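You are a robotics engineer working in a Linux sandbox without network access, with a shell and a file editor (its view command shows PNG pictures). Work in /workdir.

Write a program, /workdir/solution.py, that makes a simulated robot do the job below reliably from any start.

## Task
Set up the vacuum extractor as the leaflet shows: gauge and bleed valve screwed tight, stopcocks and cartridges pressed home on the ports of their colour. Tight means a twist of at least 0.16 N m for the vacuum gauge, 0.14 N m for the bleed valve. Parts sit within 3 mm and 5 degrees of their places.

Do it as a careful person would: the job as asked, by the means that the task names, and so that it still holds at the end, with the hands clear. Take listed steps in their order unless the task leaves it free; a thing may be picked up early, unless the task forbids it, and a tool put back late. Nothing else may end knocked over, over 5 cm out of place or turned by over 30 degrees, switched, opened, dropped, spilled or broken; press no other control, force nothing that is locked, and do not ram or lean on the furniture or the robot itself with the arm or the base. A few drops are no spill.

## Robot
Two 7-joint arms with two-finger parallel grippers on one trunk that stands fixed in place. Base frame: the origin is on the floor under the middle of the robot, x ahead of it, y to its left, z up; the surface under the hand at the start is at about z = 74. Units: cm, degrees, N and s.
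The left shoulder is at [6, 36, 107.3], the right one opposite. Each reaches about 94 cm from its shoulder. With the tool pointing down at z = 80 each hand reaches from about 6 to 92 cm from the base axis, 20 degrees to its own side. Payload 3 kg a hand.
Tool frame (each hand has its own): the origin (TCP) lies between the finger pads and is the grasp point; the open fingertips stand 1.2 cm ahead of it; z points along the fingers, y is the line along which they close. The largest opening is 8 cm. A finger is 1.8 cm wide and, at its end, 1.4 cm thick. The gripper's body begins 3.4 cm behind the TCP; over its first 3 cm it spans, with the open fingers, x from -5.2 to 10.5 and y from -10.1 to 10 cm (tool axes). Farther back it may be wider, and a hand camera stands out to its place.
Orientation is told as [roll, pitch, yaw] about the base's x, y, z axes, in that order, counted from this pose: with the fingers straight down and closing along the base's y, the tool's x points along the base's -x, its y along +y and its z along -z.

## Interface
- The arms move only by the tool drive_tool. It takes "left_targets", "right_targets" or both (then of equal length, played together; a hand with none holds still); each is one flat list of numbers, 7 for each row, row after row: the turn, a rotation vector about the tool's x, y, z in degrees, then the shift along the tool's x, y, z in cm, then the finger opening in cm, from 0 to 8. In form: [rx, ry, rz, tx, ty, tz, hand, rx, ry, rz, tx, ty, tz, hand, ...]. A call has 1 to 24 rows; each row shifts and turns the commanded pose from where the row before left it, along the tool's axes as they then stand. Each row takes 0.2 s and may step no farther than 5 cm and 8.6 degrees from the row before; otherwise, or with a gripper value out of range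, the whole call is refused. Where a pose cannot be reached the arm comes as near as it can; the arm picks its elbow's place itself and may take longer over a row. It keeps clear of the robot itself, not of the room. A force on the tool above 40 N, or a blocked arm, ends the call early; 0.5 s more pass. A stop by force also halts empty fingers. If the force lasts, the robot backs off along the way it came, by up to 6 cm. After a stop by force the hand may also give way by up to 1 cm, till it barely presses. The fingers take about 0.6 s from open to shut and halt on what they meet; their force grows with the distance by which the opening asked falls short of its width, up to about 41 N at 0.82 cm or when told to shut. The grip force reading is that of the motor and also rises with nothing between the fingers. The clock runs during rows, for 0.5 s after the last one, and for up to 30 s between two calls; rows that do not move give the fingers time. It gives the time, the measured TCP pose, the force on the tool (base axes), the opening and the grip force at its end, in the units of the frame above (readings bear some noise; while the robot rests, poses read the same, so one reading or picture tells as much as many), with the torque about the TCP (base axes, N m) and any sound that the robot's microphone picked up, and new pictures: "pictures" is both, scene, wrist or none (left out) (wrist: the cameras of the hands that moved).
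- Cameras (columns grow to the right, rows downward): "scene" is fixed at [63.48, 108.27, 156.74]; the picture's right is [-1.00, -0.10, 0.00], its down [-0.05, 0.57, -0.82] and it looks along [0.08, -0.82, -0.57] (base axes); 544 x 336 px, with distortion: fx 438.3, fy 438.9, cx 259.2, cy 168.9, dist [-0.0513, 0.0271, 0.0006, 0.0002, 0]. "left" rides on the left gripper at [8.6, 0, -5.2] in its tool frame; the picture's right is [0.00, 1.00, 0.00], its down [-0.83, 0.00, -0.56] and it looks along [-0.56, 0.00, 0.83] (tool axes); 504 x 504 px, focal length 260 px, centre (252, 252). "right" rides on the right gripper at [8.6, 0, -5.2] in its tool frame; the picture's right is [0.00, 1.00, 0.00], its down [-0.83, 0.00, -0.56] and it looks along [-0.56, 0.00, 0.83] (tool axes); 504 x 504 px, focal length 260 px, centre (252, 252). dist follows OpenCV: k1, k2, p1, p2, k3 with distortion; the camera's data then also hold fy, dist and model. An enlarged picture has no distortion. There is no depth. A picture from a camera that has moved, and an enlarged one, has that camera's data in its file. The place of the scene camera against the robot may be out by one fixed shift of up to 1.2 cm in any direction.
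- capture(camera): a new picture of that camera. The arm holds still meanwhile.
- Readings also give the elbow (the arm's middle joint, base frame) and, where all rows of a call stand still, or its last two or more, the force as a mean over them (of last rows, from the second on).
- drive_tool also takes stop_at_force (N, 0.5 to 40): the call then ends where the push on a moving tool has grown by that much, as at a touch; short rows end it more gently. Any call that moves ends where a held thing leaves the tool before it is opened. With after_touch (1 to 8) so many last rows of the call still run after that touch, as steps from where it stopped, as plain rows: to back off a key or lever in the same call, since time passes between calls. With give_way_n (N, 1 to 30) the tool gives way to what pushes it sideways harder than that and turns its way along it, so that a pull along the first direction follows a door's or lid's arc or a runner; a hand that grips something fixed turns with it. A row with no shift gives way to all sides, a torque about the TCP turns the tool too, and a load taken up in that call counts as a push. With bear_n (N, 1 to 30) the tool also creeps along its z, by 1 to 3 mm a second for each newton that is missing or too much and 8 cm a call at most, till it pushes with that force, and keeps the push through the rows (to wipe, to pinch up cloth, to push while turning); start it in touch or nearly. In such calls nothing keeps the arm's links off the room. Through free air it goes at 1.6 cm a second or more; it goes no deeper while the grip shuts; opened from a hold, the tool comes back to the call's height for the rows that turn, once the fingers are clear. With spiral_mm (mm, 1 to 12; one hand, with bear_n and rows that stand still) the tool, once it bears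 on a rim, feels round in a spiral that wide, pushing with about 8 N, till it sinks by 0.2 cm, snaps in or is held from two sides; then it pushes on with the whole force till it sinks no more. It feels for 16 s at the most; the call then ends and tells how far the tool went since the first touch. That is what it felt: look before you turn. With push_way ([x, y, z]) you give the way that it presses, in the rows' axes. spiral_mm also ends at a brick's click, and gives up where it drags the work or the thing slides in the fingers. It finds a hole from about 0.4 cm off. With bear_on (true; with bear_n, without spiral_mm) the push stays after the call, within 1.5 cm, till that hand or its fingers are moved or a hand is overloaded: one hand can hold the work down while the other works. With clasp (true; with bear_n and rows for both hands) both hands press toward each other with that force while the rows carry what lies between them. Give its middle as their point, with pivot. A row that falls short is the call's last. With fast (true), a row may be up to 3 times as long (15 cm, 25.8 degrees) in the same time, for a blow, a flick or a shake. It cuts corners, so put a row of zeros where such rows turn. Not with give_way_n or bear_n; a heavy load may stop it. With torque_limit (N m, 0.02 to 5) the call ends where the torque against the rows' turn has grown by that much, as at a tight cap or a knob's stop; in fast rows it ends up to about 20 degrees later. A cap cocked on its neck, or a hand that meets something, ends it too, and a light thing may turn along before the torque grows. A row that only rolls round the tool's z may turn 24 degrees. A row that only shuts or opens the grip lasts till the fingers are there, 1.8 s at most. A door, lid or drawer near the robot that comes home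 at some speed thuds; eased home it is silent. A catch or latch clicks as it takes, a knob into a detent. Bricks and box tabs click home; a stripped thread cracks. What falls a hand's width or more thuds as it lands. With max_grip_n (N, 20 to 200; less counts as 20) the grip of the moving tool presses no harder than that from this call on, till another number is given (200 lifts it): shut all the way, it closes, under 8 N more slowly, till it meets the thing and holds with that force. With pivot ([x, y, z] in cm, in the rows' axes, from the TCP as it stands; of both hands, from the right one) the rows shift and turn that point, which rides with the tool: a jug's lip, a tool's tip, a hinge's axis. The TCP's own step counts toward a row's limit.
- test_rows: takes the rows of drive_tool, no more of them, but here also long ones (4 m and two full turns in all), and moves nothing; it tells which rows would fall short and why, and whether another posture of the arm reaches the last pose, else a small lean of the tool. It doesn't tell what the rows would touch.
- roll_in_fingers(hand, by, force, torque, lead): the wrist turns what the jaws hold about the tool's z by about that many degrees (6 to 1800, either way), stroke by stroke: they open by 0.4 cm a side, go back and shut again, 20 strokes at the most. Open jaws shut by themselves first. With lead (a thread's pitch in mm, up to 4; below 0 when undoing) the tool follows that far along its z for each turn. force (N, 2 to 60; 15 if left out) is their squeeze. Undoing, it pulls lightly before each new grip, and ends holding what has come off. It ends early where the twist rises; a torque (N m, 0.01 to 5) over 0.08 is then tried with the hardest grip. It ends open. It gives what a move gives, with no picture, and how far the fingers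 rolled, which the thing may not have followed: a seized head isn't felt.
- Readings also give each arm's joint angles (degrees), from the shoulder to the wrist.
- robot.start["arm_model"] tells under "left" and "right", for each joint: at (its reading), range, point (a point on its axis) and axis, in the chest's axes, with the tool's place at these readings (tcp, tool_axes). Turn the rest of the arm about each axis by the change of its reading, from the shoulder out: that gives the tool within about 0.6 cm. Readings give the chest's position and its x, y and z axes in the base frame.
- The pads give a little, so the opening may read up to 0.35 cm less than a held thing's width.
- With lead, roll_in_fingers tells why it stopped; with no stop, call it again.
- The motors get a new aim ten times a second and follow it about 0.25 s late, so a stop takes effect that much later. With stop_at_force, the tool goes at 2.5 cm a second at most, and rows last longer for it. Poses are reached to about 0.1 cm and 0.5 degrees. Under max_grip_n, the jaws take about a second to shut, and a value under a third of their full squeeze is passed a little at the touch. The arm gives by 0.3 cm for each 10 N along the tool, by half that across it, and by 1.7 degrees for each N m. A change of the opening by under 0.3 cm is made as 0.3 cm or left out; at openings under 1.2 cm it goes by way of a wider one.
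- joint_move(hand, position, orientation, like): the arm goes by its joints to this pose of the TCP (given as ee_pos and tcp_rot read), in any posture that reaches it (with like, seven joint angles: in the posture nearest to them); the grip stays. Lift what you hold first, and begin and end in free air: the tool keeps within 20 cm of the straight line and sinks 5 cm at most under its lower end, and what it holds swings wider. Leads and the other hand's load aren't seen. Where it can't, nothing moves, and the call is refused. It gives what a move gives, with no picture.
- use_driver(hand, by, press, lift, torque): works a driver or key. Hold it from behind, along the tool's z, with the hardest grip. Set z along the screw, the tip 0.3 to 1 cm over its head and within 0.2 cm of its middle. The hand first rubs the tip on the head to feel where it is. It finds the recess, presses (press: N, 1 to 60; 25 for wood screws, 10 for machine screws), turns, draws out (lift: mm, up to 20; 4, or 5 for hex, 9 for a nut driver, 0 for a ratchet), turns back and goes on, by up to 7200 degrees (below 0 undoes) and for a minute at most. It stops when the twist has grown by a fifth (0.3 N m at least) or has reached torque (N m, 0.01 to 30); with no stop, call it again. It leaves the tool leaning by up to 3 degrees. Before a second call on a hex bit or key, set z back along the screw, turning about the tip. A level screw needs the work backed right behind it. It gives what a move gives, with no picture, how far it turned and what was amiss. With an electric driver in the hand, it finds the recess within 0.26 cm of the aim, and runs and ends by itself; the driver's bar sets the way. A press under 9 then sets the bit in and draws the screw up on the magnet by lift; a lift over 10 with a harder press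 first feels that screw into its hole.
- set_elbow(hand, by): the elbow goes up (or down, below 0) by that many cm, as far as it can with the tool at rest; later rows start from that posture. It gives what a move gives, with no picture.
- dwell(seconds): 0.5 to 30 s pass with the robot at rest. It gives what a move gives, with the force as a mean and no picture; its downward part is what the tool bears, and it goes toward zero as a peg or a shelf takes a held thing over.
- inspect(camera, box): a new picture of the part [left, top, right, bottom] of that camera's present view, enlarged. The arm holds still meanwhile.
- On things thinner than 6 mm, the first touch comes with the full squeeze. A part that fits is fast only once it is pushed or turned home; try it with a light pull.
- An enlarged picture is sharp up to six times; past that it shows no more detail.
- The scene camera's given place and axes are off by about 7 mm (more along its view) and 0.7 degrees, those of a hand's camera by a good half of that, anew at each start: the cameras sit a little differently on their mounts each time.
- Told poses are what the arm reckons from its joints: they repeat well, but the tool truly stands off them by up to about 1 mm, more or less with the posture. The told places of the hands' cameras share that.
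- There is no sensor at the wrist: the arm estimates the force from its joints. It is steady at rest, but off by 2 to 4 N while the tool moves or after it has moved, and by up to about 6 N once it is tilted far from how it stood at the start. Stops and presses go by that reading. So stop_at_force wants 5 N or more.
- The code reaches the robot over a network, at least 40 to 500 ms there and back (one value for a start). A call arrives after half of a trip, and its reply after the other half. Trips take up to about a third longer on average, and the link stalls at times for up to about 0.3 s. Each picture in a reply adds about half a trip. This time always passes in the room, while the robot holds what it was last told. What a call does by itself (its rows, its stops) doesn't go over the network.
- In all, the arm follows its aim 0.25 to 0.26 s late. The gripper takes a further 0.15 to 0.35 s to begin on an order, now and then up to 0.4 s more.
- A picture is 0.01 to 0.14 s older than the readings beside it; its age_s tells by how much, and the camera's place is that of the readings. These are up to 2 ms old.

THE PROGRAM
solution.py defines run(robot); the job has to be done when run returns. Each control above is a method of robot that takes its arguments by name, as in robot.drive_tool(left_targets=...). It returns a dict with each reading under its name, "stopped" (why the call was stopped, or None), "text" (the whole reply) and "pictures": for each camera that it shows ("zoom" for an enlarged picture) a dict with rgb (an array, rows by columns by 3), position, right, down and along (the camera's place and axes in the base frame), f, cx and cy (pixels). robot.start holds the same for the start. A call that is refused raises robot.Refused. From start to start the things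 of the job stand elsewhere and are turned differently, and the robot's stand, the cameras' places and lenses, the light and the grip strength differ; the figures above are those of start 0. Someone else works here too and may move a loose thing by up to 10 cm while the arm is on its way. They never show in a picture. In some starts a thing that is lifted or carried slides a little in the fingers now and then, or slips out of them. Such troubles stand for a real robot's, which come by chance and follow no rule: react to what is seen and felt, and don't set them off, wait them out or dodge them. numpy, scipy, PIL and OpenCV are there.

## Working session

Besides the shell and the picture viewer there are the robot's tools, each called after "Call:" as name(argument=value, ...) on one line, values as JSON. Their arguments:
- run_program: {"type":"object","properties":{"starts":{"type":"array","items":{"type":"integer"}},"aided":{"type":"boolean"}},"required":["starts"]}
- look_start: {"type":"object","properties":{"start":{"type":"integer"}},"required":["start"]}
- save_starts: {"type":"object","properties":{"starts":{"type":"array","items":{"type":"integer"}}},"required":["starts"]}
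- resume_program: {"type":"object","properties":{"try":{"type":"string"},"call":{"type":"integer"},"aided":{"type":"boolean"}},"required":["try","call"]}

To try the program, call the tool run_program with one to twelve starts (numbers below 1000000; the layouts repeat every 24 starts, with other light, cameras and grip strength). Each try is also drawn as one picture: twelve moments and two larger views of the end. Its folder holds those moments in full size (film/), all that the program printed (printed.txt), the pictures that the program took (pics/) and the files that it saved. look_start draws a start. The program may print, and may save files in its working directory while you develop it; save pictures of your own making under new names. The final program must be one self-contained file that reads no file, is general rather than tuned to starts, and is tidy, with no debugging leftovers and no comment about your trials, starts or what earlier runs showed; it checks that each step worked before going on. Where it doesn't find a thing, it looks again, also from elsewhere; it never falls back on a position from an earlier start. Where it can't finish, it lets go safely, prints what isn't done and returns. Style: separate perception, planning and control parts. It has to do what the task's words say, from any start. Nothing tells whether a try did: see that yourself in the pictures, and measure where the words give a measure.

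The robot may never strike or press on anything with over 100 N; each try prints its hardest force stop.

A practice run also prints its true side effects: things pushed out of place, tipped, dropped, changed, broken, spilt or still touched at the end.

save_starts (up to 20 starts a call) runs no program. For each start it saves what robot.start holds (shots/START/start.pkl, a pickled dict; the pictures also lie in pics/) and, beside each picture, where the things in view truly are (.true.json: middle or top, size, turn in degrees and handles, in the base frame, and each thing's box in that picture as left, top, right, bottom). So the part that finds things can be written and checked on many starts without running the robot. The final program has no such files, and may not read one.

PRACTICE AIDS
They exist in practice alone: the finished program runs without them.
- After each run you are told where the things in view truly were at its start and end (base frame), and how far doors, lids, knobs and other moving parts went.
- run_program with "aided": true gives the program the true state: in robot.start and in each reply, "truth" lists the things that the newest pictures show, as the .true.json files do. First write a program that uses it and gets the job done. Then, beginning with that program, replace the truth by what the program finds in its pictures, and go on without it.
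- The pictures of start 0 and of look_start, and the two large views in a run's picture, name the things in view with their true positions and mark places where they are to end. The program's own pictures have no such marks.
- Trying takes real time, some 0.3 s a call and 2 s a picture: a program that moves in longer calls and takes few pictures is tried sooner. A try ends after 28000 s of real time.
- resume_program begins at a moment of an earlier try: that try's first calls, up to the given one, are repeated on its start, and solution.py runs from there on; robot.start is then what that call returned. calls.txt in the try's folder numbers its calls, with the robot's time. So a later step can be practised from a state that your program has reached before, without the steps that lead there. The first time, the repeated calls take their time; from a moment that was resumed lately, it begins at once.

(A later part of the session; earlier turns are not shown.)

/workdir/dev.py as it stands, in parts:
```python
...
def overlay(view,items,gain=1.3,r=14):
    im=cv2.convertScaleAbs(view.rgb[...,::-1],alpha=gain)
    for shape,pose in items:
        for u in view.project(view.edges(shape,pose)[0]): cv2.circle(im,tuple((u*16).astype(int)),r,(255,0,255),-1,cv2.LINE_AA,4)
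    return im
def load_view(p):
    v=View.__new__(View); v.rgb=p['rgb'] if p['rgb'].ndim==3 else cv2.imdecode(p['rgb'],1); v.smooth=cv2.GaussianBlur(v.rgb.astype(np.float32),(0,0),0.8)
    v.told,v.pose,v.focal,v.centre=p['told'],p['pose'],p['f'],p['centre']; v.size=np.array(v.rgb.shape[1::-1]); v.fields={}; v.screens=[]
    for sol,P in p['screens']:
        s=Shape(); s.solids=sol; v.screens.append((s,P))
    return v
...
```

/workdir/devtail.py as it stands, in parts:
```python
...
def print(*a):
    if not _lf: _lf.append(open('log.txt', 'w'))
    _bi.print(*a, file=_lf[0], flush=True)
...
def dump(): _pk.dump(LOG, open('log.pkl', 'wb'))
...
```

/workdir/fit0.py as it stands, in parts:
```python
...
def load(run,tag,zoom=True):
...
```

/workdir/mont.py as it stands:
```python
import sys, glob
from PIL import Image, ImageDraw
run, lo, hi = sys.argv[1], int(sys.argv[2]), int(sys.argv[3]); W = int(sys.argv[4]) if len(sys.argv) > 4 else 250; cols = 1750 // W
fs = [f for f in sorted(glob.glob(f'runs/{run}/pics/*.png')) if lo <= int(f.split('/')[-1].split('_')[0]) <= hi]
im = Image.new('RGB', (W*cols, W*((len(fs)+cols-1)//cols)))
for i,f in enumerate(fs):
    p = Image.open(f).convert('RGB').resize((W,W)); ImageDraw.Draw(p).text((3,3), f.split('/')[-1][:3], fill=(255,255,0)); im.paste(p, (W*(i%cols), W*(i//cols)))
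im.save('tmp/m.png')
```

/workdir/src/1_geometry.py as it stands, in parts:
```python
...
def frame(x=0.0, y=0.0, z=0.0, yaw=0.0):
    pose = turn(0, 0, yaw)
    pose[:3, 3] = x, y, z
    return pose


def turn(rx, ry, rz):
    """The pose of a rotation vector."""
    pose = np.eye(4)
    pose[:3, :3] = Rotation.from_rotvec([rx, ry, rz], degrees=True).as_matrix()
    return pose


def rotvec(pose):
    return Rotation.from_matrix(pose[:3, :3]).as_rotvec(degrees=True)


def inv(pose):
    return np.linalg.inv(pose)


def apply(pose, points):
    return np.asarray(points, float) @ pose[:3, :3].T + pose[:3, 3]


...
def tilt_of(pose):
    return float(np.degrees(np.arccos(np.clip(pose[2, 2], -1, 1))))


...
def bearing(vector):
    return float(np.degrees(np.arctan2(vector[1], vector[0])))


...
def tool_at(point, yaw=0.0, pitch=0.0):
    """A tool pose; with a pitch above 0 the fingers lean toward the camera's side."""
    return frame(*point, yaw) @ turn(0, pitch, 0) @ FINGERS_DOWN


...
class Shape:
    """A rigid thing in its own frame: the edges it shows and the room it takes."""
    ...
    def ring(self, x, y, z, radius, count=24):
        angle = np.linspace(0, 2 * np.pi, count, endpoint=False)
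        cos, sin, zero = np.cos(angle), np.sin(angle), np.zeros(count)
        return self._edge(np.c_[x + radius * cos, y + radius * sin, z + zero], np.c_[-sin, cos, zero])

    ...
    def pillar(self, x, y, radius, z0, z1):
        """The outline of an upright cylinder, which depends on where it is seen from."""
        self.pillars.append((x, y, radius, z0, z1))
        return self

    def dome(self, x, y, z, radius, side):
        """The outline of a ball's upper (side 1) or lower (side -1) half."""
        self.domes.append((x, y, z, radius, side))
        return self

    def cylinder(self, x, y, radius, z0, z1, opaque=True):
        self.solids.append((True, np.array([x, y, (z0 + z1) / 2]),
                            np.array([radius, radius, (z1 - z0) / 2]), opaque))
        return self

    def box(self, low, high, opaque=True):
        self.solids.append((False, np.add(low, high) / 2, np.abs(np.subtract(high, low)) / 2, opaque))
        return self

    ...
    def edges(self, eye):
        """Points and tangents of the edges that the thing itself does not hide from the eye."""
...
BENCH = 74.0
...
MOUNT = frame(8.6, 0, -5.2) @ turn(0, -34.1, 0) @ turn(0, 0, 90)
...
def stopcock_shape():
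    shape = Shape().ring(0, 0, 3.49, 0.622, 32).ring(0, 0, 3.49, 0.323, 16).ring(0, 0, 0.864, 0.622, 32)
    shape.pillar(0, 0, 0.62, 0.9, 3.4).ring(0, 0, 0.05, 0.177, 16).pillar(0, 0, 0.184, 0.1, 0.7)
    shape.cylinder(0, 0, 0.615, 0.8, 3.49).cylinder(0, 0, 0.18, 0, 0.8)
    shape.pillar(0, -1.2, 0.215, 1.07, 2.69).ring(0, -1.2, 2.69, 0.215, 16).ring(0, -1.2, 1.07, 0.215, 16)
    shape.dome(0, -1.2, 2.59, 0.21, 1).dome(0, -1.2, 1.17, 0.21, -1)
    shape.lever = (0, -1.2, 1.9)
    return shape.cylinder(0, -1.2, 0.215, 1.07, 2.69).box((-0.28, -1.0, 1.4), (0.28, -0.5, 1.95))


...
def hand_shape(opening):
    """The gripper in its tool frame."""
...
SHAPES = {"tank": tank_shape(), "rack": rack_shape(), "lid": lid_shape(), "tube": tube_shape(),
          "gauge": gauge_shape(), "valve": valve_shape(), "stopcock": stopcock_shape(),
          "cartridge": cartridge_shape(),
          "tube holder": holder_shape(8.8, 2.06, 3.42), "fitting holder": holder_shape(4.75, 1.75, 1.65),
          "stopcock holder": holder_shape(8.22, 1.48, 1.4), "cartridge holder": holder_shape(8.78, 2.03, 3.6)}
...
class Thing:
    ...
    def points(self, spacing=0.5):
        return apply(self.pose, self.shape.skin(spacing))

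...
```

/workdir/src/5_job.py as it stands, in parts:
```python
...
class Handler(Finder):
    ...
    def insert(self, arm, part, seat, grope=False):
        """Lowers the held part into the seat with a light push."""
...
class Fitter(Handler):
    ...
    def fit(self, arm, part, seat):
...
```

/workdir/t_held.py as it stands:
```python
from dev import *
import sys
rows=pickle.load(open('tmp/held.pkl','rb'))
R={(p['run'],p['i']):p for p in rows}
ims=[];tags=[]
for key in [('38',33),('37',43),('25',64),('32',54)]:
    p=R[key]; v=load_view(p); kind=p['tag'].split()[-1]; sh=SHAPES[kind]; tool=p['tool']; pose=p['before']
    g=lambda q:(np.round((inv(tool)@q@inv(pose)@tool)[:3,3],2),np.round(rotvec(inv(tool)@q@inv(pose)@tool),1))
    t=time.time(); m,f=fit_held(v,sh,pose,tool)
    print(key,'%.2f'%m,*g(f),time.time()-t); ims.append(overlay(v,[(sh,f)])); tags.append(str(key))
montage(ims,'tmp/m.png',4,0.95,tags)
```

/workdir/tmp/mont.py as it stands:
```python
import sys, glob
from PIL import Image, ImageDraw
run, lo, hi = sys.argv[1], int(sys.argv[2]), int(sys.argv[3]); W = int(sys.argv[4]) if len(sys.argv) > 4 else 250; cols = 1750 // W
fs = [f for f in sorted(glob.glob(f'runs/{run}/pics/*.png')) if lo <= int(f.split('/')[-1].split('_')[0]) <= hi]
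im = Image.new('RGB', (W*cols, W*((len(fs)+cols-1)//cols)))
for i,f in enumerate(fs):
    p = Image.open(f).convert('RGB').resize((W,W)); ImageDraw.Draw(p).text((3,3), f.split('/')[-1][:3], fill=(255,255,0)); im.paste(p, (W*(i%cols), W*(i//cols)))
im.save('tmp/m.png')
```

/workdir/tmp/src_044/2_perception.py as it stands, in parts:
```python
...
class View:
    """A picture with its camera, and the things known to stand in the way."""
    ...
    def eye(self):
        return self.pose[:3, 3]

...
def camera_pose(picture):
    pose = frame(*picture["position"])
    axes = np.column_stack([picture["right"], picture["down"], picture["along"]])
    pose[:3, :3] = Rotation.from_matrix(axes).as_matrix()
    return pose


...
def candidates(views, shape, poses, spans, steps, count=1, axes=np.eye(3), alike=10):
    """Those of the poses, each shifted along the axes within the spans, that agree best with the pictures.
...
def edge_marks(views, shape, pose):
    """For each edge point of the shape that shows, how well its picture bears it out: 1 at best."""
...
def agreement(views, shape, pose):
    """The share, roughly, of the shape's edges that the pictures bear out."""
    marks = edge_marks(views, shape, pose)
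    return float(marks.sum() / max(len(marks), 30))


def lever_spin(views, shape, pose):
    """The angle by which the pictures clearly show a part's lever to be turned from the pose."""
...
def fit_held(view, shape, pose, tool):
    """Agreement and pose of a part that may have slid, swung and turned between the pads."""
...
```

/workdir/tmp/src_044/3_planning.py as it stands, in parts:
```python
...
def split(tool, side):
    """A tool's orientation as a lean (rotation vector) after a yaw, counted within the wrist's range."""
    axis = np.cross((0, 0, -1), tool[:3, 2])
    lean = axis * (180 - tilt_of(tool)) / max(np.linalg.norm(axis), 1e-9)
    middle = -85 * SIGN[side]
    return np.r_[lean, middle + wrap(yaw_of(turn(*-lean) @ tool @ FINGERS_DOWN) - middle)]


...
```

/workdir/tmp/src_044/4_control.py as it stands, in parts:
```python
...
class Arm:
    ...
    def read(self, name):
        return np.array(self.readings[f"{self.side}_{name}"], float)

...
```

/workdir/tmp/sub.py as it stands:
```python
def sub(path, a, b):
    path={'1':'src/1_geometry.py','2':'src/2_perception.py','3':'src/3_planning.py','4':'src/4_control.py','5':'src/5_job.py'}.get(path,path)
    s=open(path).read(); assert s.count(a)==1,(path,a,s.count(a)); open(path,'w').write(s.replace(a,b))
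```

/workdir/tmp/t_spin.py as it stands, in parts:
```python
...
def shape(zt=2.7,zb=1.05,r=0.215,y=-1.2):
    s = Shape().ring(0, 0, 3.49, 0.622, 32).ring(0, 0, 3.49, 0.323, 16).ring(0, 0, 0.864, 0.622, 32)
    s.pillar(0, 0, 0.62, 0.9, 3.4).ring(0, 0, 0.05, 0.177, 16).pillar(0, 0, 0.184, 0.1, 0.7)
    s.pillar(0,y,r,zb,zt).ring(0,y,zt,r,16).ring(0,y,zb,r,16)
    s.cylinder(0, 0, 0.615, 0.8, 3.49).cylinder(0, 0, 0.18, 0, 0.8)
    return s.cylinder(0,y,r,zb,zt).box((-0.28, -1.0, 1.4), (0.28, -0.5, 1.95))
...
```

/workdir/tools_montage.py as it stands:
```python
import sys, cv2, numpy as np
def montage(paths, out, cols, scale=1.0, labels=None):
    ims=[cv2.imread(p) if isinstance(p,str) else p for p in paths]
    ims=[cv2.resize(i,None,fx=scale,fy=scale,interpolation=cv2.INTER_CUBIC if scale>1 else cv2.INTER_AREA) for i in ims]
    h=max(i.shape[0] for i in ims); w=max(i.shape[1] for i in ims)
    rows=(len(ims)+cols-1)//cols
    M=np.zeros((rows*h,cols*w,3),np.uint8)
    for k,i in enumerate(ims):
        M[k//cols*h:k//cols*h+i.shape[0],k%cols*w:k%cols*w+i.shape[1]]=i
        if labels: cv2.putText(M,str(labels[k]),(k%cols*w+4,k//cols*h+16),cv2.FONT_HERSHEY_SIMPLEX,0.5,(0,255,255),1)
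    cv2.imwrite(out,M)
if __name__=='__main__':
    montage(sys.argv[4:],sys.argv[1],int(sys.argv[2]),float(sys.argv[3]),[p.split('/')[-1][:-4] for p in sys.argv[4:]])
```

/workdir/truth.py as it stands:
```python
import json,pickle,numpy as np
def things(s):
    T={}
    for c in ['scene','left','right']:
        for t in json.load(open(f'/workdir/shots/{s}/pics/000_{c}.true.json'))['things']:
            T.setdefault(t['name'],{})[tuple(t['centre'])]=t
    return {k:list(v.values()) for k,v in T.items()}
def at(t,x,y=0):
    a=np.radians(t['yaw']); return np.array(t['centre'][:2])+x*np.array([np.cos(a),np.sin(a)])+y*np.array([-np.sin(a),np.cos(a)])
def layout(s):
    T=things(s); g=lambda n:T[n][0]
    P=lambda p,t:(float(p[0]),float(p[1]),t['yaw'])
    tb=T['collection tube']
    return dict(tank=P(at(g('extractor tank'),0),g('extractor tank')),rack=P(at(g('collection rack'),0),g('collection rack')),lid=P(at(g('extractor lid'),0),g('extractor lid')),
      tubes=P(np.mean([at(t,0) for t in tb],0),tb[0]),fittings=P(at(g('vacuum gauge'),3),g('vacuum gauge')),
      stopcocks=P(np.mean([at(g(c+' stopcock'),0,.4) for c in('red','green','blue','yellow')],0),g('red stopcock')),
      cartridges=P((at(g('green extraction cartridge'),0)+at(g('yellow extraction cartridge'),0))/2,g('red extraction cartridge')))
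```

```bash
cd /workdir; cat tmp/t_held.py | head -60
```

```text
from dev import *
L=logs('037_start142')
for i in (44,46):
    p=L[i]; v=load_view(p); tool=p['tool']; S=SHAPES['lid']; P=L[44]['before']; g=inv(L[44]['tool'])@P; P=tool@g
    t=time.time(); m,Q=fit_held(v,S,P,tool); d=inv(tool)@Q@inv(P)@tool
    print(i,round(m,2),d[:3,3].round(2),rotvec(d).round(1),time.time()-t)
# all earlier held pictures with a low mark: does the wide search change them?
n=0
for f in sorted(glob.glob('runs/03[127]*/log.pkl')):
    for i,p in enumerate(pickle.load(open(f,'rb'))):
        if p['tag'].startswith('measure_held'):
            v=load_view(p); S=SHAPES[p['tag'].split()[-1]]; m0=agreement([v],S,p['poses'][0])
            if m0<0.62 and n<40:
                n+=1; t=time.time(); m,Q=fit_held(v,S,p['poses'][0],p['tool']); d=inv(p['tool'])@Q@inv(p['poses'][0])@p['tool']
                print(f[5:17],i,p['tag'][13:],'%.2f -> %.2f'%(m0,m),(Q-p['poses'][0])[:3,3].round(2),rotvec(d).round(0),'%.0fs'%(time.time()-t))
```

```bash
cd /workdir && cat tmp/t_spin.py | head -30; cat dev.py | head -30; cat > tmp/t_204.py <<'E'
import sys; sys.path.insert(0,'/workdir')
from dev import *
import json
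from PIL import Image
def pic(k):
    d=json.load(open(f'runs/055_start204/pics/{k}_zoom.json')); d['rgb']=np.array(Image.open(f'runs/055_start204/pics/{k}_zoom.png').convert('RGB')); return d
S=SHAPES['stopcock']
for k,yaw in ((280,None),):
    d=pic(k); tool=camera_pose(d)@inv(MOUNT); print(split(tool,'right'))
    v=View(d,np.eye(4),[(hand_shape(1.0),tool)])
    for yaw in (30,150,210,330,60,120,240,300):
        P=tool@inv(tool_at((0,0,4.12),yaw)); print(yaw, 'lever in tool',apply(inv(tool)@P,S.lever).round(2))
E
python tmp/t_204.py
```

```text
from dev import *
import sys
def shape(zt=2.7,zb=1.05,r=0.215,y=-1.2):
    s = Shape().ring(0, 0, 3.49, 0.622, 32).ring(0, 0, 3.49, 0.323, 16).ring(0, 0, 0.864, 0.622, 32)
    s.pillar(0, 0, 0.62, 0.9, 3.4).ring(0, 0, 0.05, 0.177, 16).pillar(0, 0, 0.184, 0.1, 0.7)
    s.pillar(0,y,r,zb,zt).ring(0,y,zt,r,16).ring(0,y,zb,r,16)
    s.cylinder(0, 0, 0.615, 0.8, 3.49).cylinder(0, 0, 0.18, 0, 0.8)
    return s.cylinder(0,y,r,zb,zt).box((-0.28, -1.0, 1.4), (0.28, -0.5, 1.95))
def evidence(views, shape, pose, base=0.35, blur=0):
    t=0
    for view in views:
        points, tangents = view.edges(shape, pose)
        if len(points):
            seen = cv2.remap(view.field(blur), np.float32(view.project(points))[None], None, cv2.INTER_LINEAR)[0]
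            t+=((seen * doubled(view.normals(points, tangents))).sum(1)-base).sum()
    return t
V=[]
for run in sorted(glob.glob('runs/023*')):
    L=pickle.load(open(run+'/log.pkl','rb'))
    for i,p in enumerate(L):
        if 'stopcock' in p['tag'] and p['tag'].startswith(('measure ','measure_seated','measure_held')) and 'holder' not in p['tag'] and tilt_of(p['poses'][0])<6 and not (run[-2:]=='55' and 80<i<135):
            V.append((run[-2:],i,p['tag'],load_view(p),p['poses'][0]))
if __name__=='__main__':
  for zt,zb in ((2.6,0.9),(2.65,1.0),(2.7,1.05),(2.75,1.1),(2.8,1.15)):
    a=Shape().ring(0,-1.2,zt,0.215,16); b=Shape().ring(0,-1.2,zb,0.215,16); a.solids=b.solids=shape(zt,zb).solids
    print(zt,zb,[np.mean([evidence([v],s,P,0) for r,i,t,v,P in V if 'held' not in t]).round(2) for s in (a,b)])
"""helpers for offline work: from dev import *"""
import glob,pickle,time
_src=''.join(open(f).read() for f in sorted(glob.glob('/workdir/src/[1-5]_*.py')))
exec(compile(_src,'solution','exec'))
from tools_montage import montage
from truth import layout
def overlay(view,items,gain=1.3,r=14):
    im=cv2.convertScaleAbs(view.rgb[...,::-1],alpha=gain)
    for shape,pose in items:
        for u in view.project(view.edges(shape,pose)[0]): cv2.circle(im,tuple((u*16).astype(int)),r,(255,0,255),-1,cv2.LINE_AA,4)
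    return im
def load_view(p):
    v=View.__new__(View); v.rgb=p['rgb'] if p['rgb'].ndim==3 else cv2.imdecode(p['rgb'],1); v.smooth=cv2.GaussianBlur(v.rgb.astype(np.float32),(0,0),0.8)
    v.told,v.pose,v.focal,v.centre=p['told'],p['pose'],p['f'],p['centre']; v.size=np.array(v.rgb.shape[1::-1]); v.fields={}; v.screens=[]
    for sol,P in p['screens']:
        s=Shape(); s.solids=sol; v.screens.append((s,P))
    return v
def logs(run): return pickle.load(open(glob.glob(f'/workdir/runs/*{run}*/log.pkl')[-1],'rb'))
def world(run,call):
    S=pickle.load(open(glob.glob(f'/workdir/runs/*{run}*/states.pkl')[-1],'rb'))[call]
    T=[Thing(e[0],np.array(e[2])) for e in S['things']]
    for t,(k,c,p,i,h,lost,fast,bad) in zip(T,S['things']):
        t.colour,t.lost,t.fast,t.home,t.bad_holds=c,lost,fast,None if h is None else T[h],[np.array(b) for b in bad]
        if isinstance(i,int): t.put(np.array(p),T[i])
    return T
[-8.56874280e-02  2.75997964e-01  0.00000000e+00  1.30348949e+02]
30 lever in tool [ 0.6  -1.04  2.22]
150 lever in tool [0.6  1.04 2.22]
210 lever in tool [-0.6   1.04  2.22]
330 lever in tool [-0.6  -1.04  2.22]
60 lever in tool [ 1.04 -0.6   2.22]
120 lever in tool [1.04 0.6  2.22]
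240 lever in tool [-1.04  0.6   2.22]
300 lever in tool [-1.04 -0.6   2.22]
```

```bash
cd /workdir && cat > tmp/t_204.py <<'E'
import sys; sys.path.insert(0,'/workdir')
from dev import *
import json
from PIL import Image
def pic(k):
    d=json.load(open(f'runs/055_start204/pics/{k}_zoom.json')); d['rgb']=np.array(Image.open(f'runs/055_start204/pics/{k}_zoom.png').convert('RGB')); return d
S=SHAPES['stopcock']
d=pic(280); tool=camera_pose(d)@inv(MOUNT)
v=View(d,np.eye(4),[(hand_shape(1.0),tool)])
P=tool@inv(tool_at((0,0,4.12),240))
c=candidates([v],S,[P],(0.8,0.8,0.8),0.08,3)
Q=max(((agreement([v],S,q),q) for q in (fit([v],S,g,(1,1,1,.3,.3,.3),0.15) for g in c)),key=first)[1]
shift=(P-Q)[:3,3]; print(shift)
corr=frame(*(shift@camera_pose(d)[:3,:3]))
v=View(d,corr,[(hand_shape(1.0),tool)])
print([(a,round((edge_marks([v],S,P@turn(0,0,a))-.3).sum(),1), len(edge_marks([v],S,P@turn(0,0,a)))) for a in range(-88,89,8)])
m,R=fit_held(v,S,P,tool); print(m,rotvec(inv(P)@R))
ims=[overlay(v,[(S,P@turn(0,0,a))]) for a in (0,-48,-60)]
cv2.imwrite('tmp/m.png',np.hstack(ims))
E
python tmp/t_204.py
```

```text
[ 0.20456645 -0.21297036  0.13945914]
[(-88, np.float64(41.4), 101), (-80, np.float64(42.5), 98), (-72, np.float64(41.9), 96), (-64, np.float64(45.3), 94), (-56, np.float64(46.4), 89), (-48, np.float64(46.4), 82), (-40, np.float64(49.7), 83), (-32, np.float64(47.2), 84), (-24, np.float64(46.7), 81), (-16, np.float64(47.6), 81), (-8, np.float64(49.3), 86), (0, np.float64(48.9), 92), (8, np.float64(39.9), 95), (16, np.float64(43.4), 100), (24, np.float64(41.7), 100), (32, np.float64(39.9), 100), (40, np.float64(41.2), 106), (48, np.float64(38.3), 103), (56, np.float64(36.0), 105), (64, np.float64(32.4), 111), (72, np.float64(35.2), 112), (80, np.float64(30.0), 113), (88, np.float64(28.0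), 118)]
0.870267913262446 [ 0.60509135 -0.19781717 -0.07365963]
```

View /workdir/tmp/m.png

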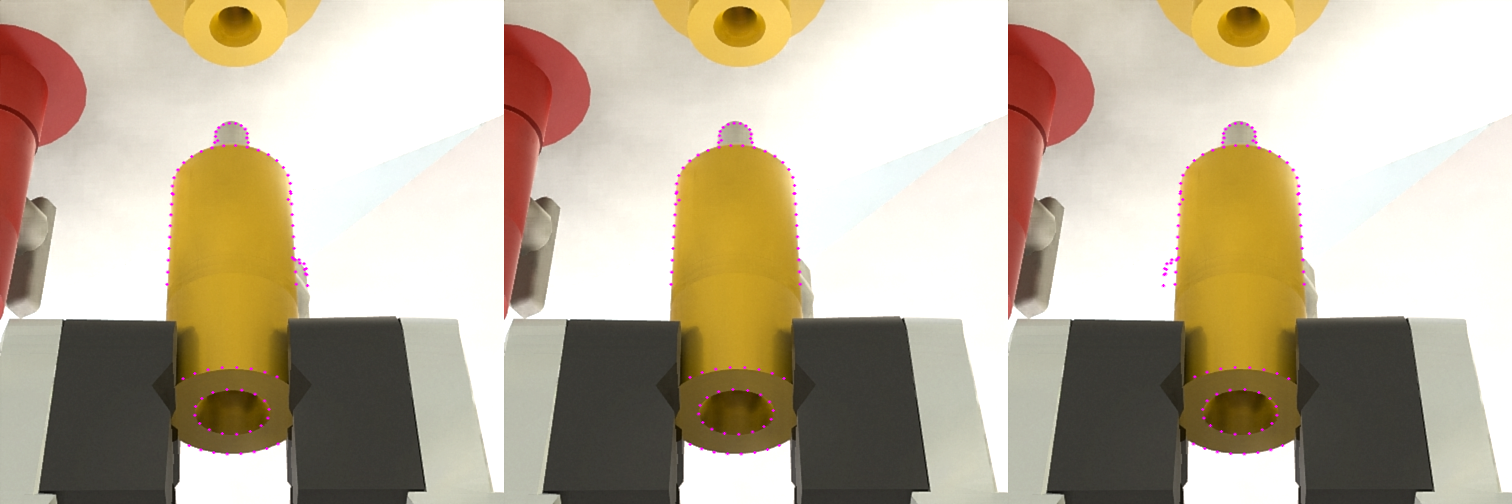

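```bash
cd /workdir && sed -n '/^class Shape/,/^def tank_shape/p' src/1_geometry.py | head -150; grep -n "lever" src/*.py; ls -d runs/*/log.pkl | wc -l
```

```text
class Shape:
    """A rigid thing in its own frame: the edges it shows and the room it takes."""

    def __init__(self):
        self.points = np.zeros((0, 3))
        self.tangents = np.zeros((0, 3))
        self.pillars = []
        self.domes = []
        self.solids = []
        self.lever = None

    def _edge(self, points, tangents):
        self.points = np.vstack([self.points, points])
        self.tangents = np.vstack([self.tangents, tangents])
        return self

    def ring(self, x, y, z, radius, count=24):
        angle = np.linspace(0, 2 * np.pi, count, endpoint=False)
        cos, sin, zero = np.cos(angle), np.sin(angle), np.zeros(count)
        return self._edge(np.c_[x + radius * cos, y + radius * sin, z + zero], np.c_[-sin, cos, zero])

    def line(self, start, end, spacing=0.5):
        start, span = np.array(start, float), np.subtract(end, start)
        length = np.linalg.norm(span)
        count = max(2, round(length / spacing))
        share = (np.arange(count)[:, None] + 0.5) / count
        return self._edge(start + share * span, np.tile(span / length, (count, 1)))

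    def rectangle(self, half_x, half_y, z, corner=0.2):
        for side in (-1, 1):
            self.line((corner - half_x, side * half_y, z), (half_x - corner, side * half_y, z))
            self.line((side * half_x, corner - half_y, z), (side * half_x, half_y - corner, z), 0.35)
        return self

    def pillar(self, x, y, radius, z0, z1):
        """The outline of an upright cylinder, which depends on where it is seen from."""
        self.pillars.append((x, y, radius, z0, z1))
        return self

    def dome(self, x, y, z, radius, side):
        """The outline of a ball's upper (side 1) or lower (side -1) half."""
        self.domes.append((x, y, z, radius, side))
        return self

    def cylinder(self, x, y, radius, z0, z1, opaque=True):
        self.solids.append((True, np.array([x, y, (z0 + z1) / 2]),
                            np.array([radius, radius, (z1 - z0) / 2]), opaque))
        return self

    def box(self, low, high, opaque=True):
        self.solids.append((False, np.add(low, high) / 2, np.abs(np.subtract(high, low)) / 2, opaque))
        return self

    def joined(self, parts):
        """A new shape: this one with upright parts, given as (shape, (x, y, z))."""
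        whole = Shape()
        for shape, (x, y, z) in [(self, (0, 0, 0)), *parts]:
            whole._edge(shape.points + (x, y, z), shape.tangents)
            whole.pillars += [(px + x, py + y, r, z0 + z, z1 + z) for px, py, r, z0, z1 in shape.pillars]
            whole.solids += [(kind, mid + (x, y, z), half, opaque) for kind, mid, half, opaque in shape.solids]
        return whole

    def edges(self, eye):
        """Points and tangents of the edges that the thing itself does not hide from the eye."""
        seen = Shape()._edge(self.points, self.tangents)
        for x, y, radius, z0, z1 in self.pillars:
            distance = np.hypot(eye[0] - x, eye[1] - y)
            if distance > 1.5 * radius:
                for angle in np.arctan2(eye[1] - y, eye[0] - x) + np.arccos(radius / distance) * np.array([-1, 1]):
                    px, py = x + radius * np.cos(angle), y + radius * np.sin(angle)
                    seen.line((px, py, z0), (px, py, z1), 0.15 if z1 - z0 < 3 else 0.3)
        for *middle, radius, side in self.domes:
            ray = eye - middle
            across = np.array([-ray[1], ray[0], 0]) + 1e-9
            axes = np.array([across, np.cross(ray, across), ray])
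            axes /= np.linalg.norm(axes, axis=1, keepdims=True)
            rim = Shape().ring(0, 0, radius ** 2 / np.linalg.norm(ray), radius, 32 if radius > 0.5 else 16)
            points, tangents = rim.points @ axes, rim.tangents @ axes
            half = side * points[:, 2] > 0
            seen._edge(middle + points[half], tangents[half])
        shown = ~self.hides(seen.points, eye, -0.03)
        return seen.points[shown], seen.tangents[shown]

    def hides(self, points, eye, margin):
        """Which of the points lie behind the opaque solids, grown by the margin."""
        ray = eye - points
        ray[np.abs(ray) < 1e-9] = 1e-9
        hidden = np.zeros(len(points), bool)
        for is_round, middle, half, opaque in self.solids:
            if not opaque:
                continue
            start, size = points - middle, half + margin
            low, high = (-size - start) / ray, (size - start) / ray
            enter, leave = np.minimum(low, high).max(1), np.maximum(low, high).min(1)
            if is_round:
                a, b = (ray[:, :2] ** 2).sum(1), (ray[:, :2] * start[:, :2]).sum(1)
                root = np.sqrt(np.maximum(b * b - a * ((start[:, :2] ** 2).sum(1) - size[0] ** 2), 0))
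                enter, leave = np.maximum(enter, (-b - root) / a), np.minimum(leave, (root - b) / a)
            hidden |= np.maximum(enter, 0) < np.minimum(leave, 1)
        return hidden

    @cached_property
    def bounds(self):
        middles, halves = (np.array([solid[k] for solid in self.solids]) for k in (1, 2))
        return (middles - halves).min(0), (middles + halves).max(0)

    @property
    def height(self):
        return self.bounds[1][2]

    @cached_property
    def corners(self):
        return np.array(list(itertools.product(*zip(*self.bounds))))

    def distance(self, points, from_above=False):
        """The least distance of the points from the solids; below 0 inside them and, from above, under them."""
        least = np.inf
        for is_round, middle, half, _ in self.solids:
            out = np.abs(points - middle) - half
            if from_above:
                out[:, 2] = points[:, 2] - middle[2] - half[2]
            if is_round:
                out = np.c_[np.linalg.norm((points - middle)[:, :2], axis=1) - half[0], out[:, 2]]
            gap = np.linalg.norm(np.maximum(out, 0), axis=1) + np.minimum(out.max(1), 0)
            least = min(least, gap.min())
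        return least

    def skin(self, spacing=0.5):
        """Points spread over the surface of the solids."""
        skin = []
        for is_round, middle, half, _ in self.solids:
            axes = [np.linspace(-h, h, int(np.ceil(2 * h / spacing)) + 1) for h in half]
            grid = np.stack(np.meshgrid(*axes), -1).reshape(-1, 3)
            grid = grid[np.isclose(np.abs(grid), half).any(1)]
            if is_round:
                grid[:, :2] /= np.maximum(np.linalg.norm(grid[:, :2], axis=1) / half[0], 1)[:, None]
            skin.append(middle + grid)
        return np.vstack(skin)


BENCH = 74.0
# The free part of the bench lies between its front edge and the leaflet.
FRONT, BACK = 52.0, 94.0
# Where a hand's camera sits on its tool.
MOUNT = frame(8.6, 0, -5.2) @ turn(0, -34.1, 0) @ turn(0, 0, 90)
# Long things lie along their own x and face their own -y; z = 0 is their foot.
PORTS = (-6.6, -2.8, 2.8, 6.6)
BOSSES = {"gauge": -10.4, "valve": 10.4}
SLOTS = (-6.75, -2.25, 2.25, 6.75)
COLOURS = ("red", "yellow", "green", "blue")
src/1_geometry.py:133:        self.lever = None
src/1_geometry.py:369:    shape.lever = (0, -1.2, 1.9)
src/2_perception.py:219:def lever_spin(views, shape, pose):
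src/2_perception.py:220:    """The angle by which the pictures clearly show a part's lever to be turned from the pose."""
src/2_perception.py:223:        if apply(turned, shape.lever)[2] < BENCH - 0.05:
src/2_perception.py:239:    if shape.lever and (spin := lever_spin(views, shape, pose)):
src/2_perception.py:410:    spins = (0, 90, 180, 270) if part.shape.lever else (0,)
src/3_planning.py:152:    In a holder a part may stand turned in any way, but a lever is best turned to the front.
src/3_planning.py:158:        askew = abs(wrap(spin)) if SHAPES[kind].lever else 0
src/3_planning.py:339:    grips += [square @ turn(0, 0, spin) for spin in (range(-30, 31, 15) if part.shape.lever else (0,))]
164
```

```bash
cd /workdir && cp -r src tmp/src_055 && cat > tmp/t_spin5.py <<'E'
import sys; sys.path.insert(0,'/workdir')
from dev import *
import copy
from multiprocessing import Pool
S=SHAPES['stopcock']
Lv=Shape().pillar(0, -1.2, 0.215, 1.07, 2.69).ring(0, -1.2, 2.69, 0.215, 16).ring(0, -1.2, 1.07, 0.215, 16).dome(0, -1.2, 2.59, 0.21, 1).dome(0, -1.2, 1.17, 0.21, -1); Lv.solids=S.solids
A=np.arange(-180,180,4)
def one(f):
    out=[]
    try: L=pickle.load(open(f,'rb'))
    except Exception: return out
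    for i,p in enumerate(L):
        if 'stopcock' in p['tag'] and p['tag'].startswith(('measure ','measure_seated','measure_held')) and 'holder' not in p['tag'] and p['poses'] and tilt_of(p['poses'][0])<6:
            v=load_view(p); P=p['poses'][0]
            if agreement([v],S,P)<0.5: continue
            e=round(bearing(apply(inv(P),v.eye))/30)*30
            ms=[np.array([(edge_marks([v],s,P@turn(0,0,a))-.3).sum() for a in A]) for s in (S,Lv)]
            out.append((f[5:17],i,p['tag'].split()[0],e,ms))
    return out
if __name__=='__main__':
    fs=sorted(glob.glob('runs/03[1-9]*/log.pkl')+glob.glob('runs/04*/log.pkl'))
    with Pool() as pool: R=sum(pool.map(one,fs),[])
    pickle.dump(R,open('tmp/spin5.pkl','wb')); print(len(fs),len(R))
E
nproc; time timeout 500 python tmp/t_spin5.py; cat > tmp/t_spin6.py <<'E'
import pickle,numpy as np
R=pickle.load(open('tmp/spin5.pkl','rb')); A=np.arange(-180,180,4)
res={}
for r,i,t,e,ms in R:
    res.setdefault((t,e),[]).append([m[A==0][0]-m[np.abs(A)>9].max() for m in ms]+[ms[1][A==0][0]])
for k,x in sorted(res.items()):
    x=np.array(x); print(k,len(x),'old min %.1f med %.1f | new min %.1f med %.1f | own min %.1f'%(x[:,0].min(),np.median(x[:,0]),x[:,1].min(),np.median(x[:,1]),x[:,2].min()))
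E
python tmp/t_spin6.py
```

```text
2
84 753
('measure', -120) 13 old min 18.4 med 25.0 | new min 16.4 med 22.9 | own min 19.5
('measure', -60) 64 old min 12.8 med 18.7 | new min 11.4 med 16.5 | own min 13.0
('measure', 0) 175 old min -0.9 med 10.5 | new min -1.8 med 9.7 | own min 0.7
('measure', 60) 6 old min -1.2 med 2.4 | new min -0.3 med 2.4 | own min 2.7
('measure_held', -120) 12 old min 5.6 med 13.9 | new min 6.9 med 13.4 | own min 8.5
('measure_held', -60) 56 old min 2.2 med 17.8 | new min 1.8 med 15.9 | own min 3.9
('measure_held', 0) 168 old min 1.6 med 9.1 | new min 1.1 med 8.9 | own min 2.3
('measure_held', 60) 8 old min -1.2 med -0.0 | new min -0.3 med 0.4 | own min 0.1
('measure_held', 90) 3 old min -0.9 med -0.7 | new min 0.0 med 0.0 | own min 0.0
('measure_held', 120) 6 old min -2.4 med 0.8 | new min -2.5 med 0.5 | own min -0.5
('measure_held', 180) 2 old min 7.2 med 7.6 | new min 6.8 med 7.2 | own min 6.8
('measure_seated', -120) 12 old min 18.1 med 24.1 | new min 14.4 med 21.9 | own min 15.7
('measure_seated', -60) 56 old min 12.8 med 22.1 | new min 9.9 med 19.9 | own min 13.3
('measure_seated', 0) 166 old min -2.8 med 8.0 | new min -2.9 med 7.9 | own min -0.3
('measure_seated', 60) 6 old min 2.2 med 4.7 | new min 2.5 med 5.2 | own min 5.8
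real	5m28.335s
user	10m43.355s
sys	0m3.375s
```

```bash
cd /workdir && python - <<'E'
exec(open('tmp/sub.py').read())
sub('1','''    shape = Shape().ring(0, 0, 3.49, 0.622, 32).ring(0, 0, 3.49, 0.323, 16).ring(0, 0, 0.864, 0.622, 32)
    shape.pillar(0, 0, 0.62, 0.9, 3.4).ring(0, 0, 0.05, 0.177, 16).pillar(0, 0, 0.184, 0.1, 0.7)
    shape.cylinder(0, 0, 0.615, 0.8, 3.49).cylinder(0, 0, 0.18, 0, 0.8)
    shape.pillar(0, -1.2, 0.215, 1.07, 2.69).ring(0, -1.2, 2.69, 0.215, 16).ring(0, -1.2, 1.07, 0.215, 16)
    shape.dome(0, -1.2, 2.59, 0.21, 1).dome(0, -1.2, 1.17, 0.21, -1)
    shape.lever = (0, -1.2, 1.9)
    return shape.cylinder(0, -1.2, 0.215, 1.07, 2.69).box((-0.28, -1.0, 1.4), (0.28, -0.5, 1.95))
''','''    shape = Shape().cylinder(0, 0, 0.615, 0.8, 3.49).cylinder(0, 0, 0.18, 0, 0.8)
    shape.cylinder(0, -1.2, 0.215, 1.07, 2.69).box((-0.28, -1.0, 1.4), (0.28, -0.5, 1.95))
    shape.pillar(0, -1.2, 0.215, 1.07, 2.69).ring(0, -1.2, 2.69, 0.215, 16).ring(0, -1.2, 1.07, 0.215, 16)
    shape.dome(0, -1.2, 2.59, 0.21, 1).dome(0, -1.2, 1.17, 0.21, -1)
    shape.lever = deepcopy(shape)
    shape.ring(0, 0, 3.49, 0.622, 32).ring(0, 0, 3.49, 0.323, 16).ring(0, 0, 0.864, 0.622, 32)
    return shape.pillar(0, 0, 0.62, 0.9, 3.4).ring(0, 0, 0.05, 0.177, 16).pillar(0, 0, 0.184, 0.1, 0.7)
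''')
sub('1','''        self.lever = None
''','''        # For a round thing with a lever: a shape with the same solids, but with only the lever's edges.
        self.lever = None
''')
sub('2','''def lever_spin(views, shape, pose):''','''def lever_spin(views, lever, pose):''')
sub('2','''        if apply(turned, shape.lever)[2] < BENCH - 0.05:
            return -np.inf
        return (edge_marks(views, shape, turned) - 0.3).sum() + 2.5 * (spin == 0)''','''        if apply(turned, lever.points.mean(0))[2] < BENCH - 0.05:
            return -np.inf
        return (edge_marks(views, lever, turned) - 0.3).sum() + 4 * (spin == 0)''')
sub('2','lever_spin(views, shape, pose)):','lever_spin(views, shape.lever, pose)):')
E
sed -n 1,25p src/1_geometry.py; cat runs/055_start211/printed.txt; ls runs/055_start211/film; python mont.py 055_start211 30 215 195
```

```text
"""Sets up the vacuum extractor in the leaflet's order.

Steps: tank, rack, four tubes, lid, gauge and bleed valve, stopcocks, cartridges.
Sections: geometry, models, perception, planning, control, job.
Units are cm, degrees, N and N m; a pose is a 4 x 4 matrix in the base frame.
"""
import itertools
from collections import namedtuple
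from contextlib import suppress
from functools import cached_property, lru_cache
from operator import itemgetter

import cv2
import numpy as np
from scipy.spatial.transform import Rotation


class Trouble(Exception):
    """A step did not go as it should."""


class Moved(Trouble):
    """A thing has been found at another place, so what was planned for it no longer holds."""


the rack slipped in the fingers
the fingers did not close on the lid as they should
00_0s.png
01_29s.png
02_57s.png
03_108s.png
04_134s.png
05_173s.png
06_216s.png
07_271s.png
08_347s.png
09_603s.png
10_749s.png
11_885s.png
```

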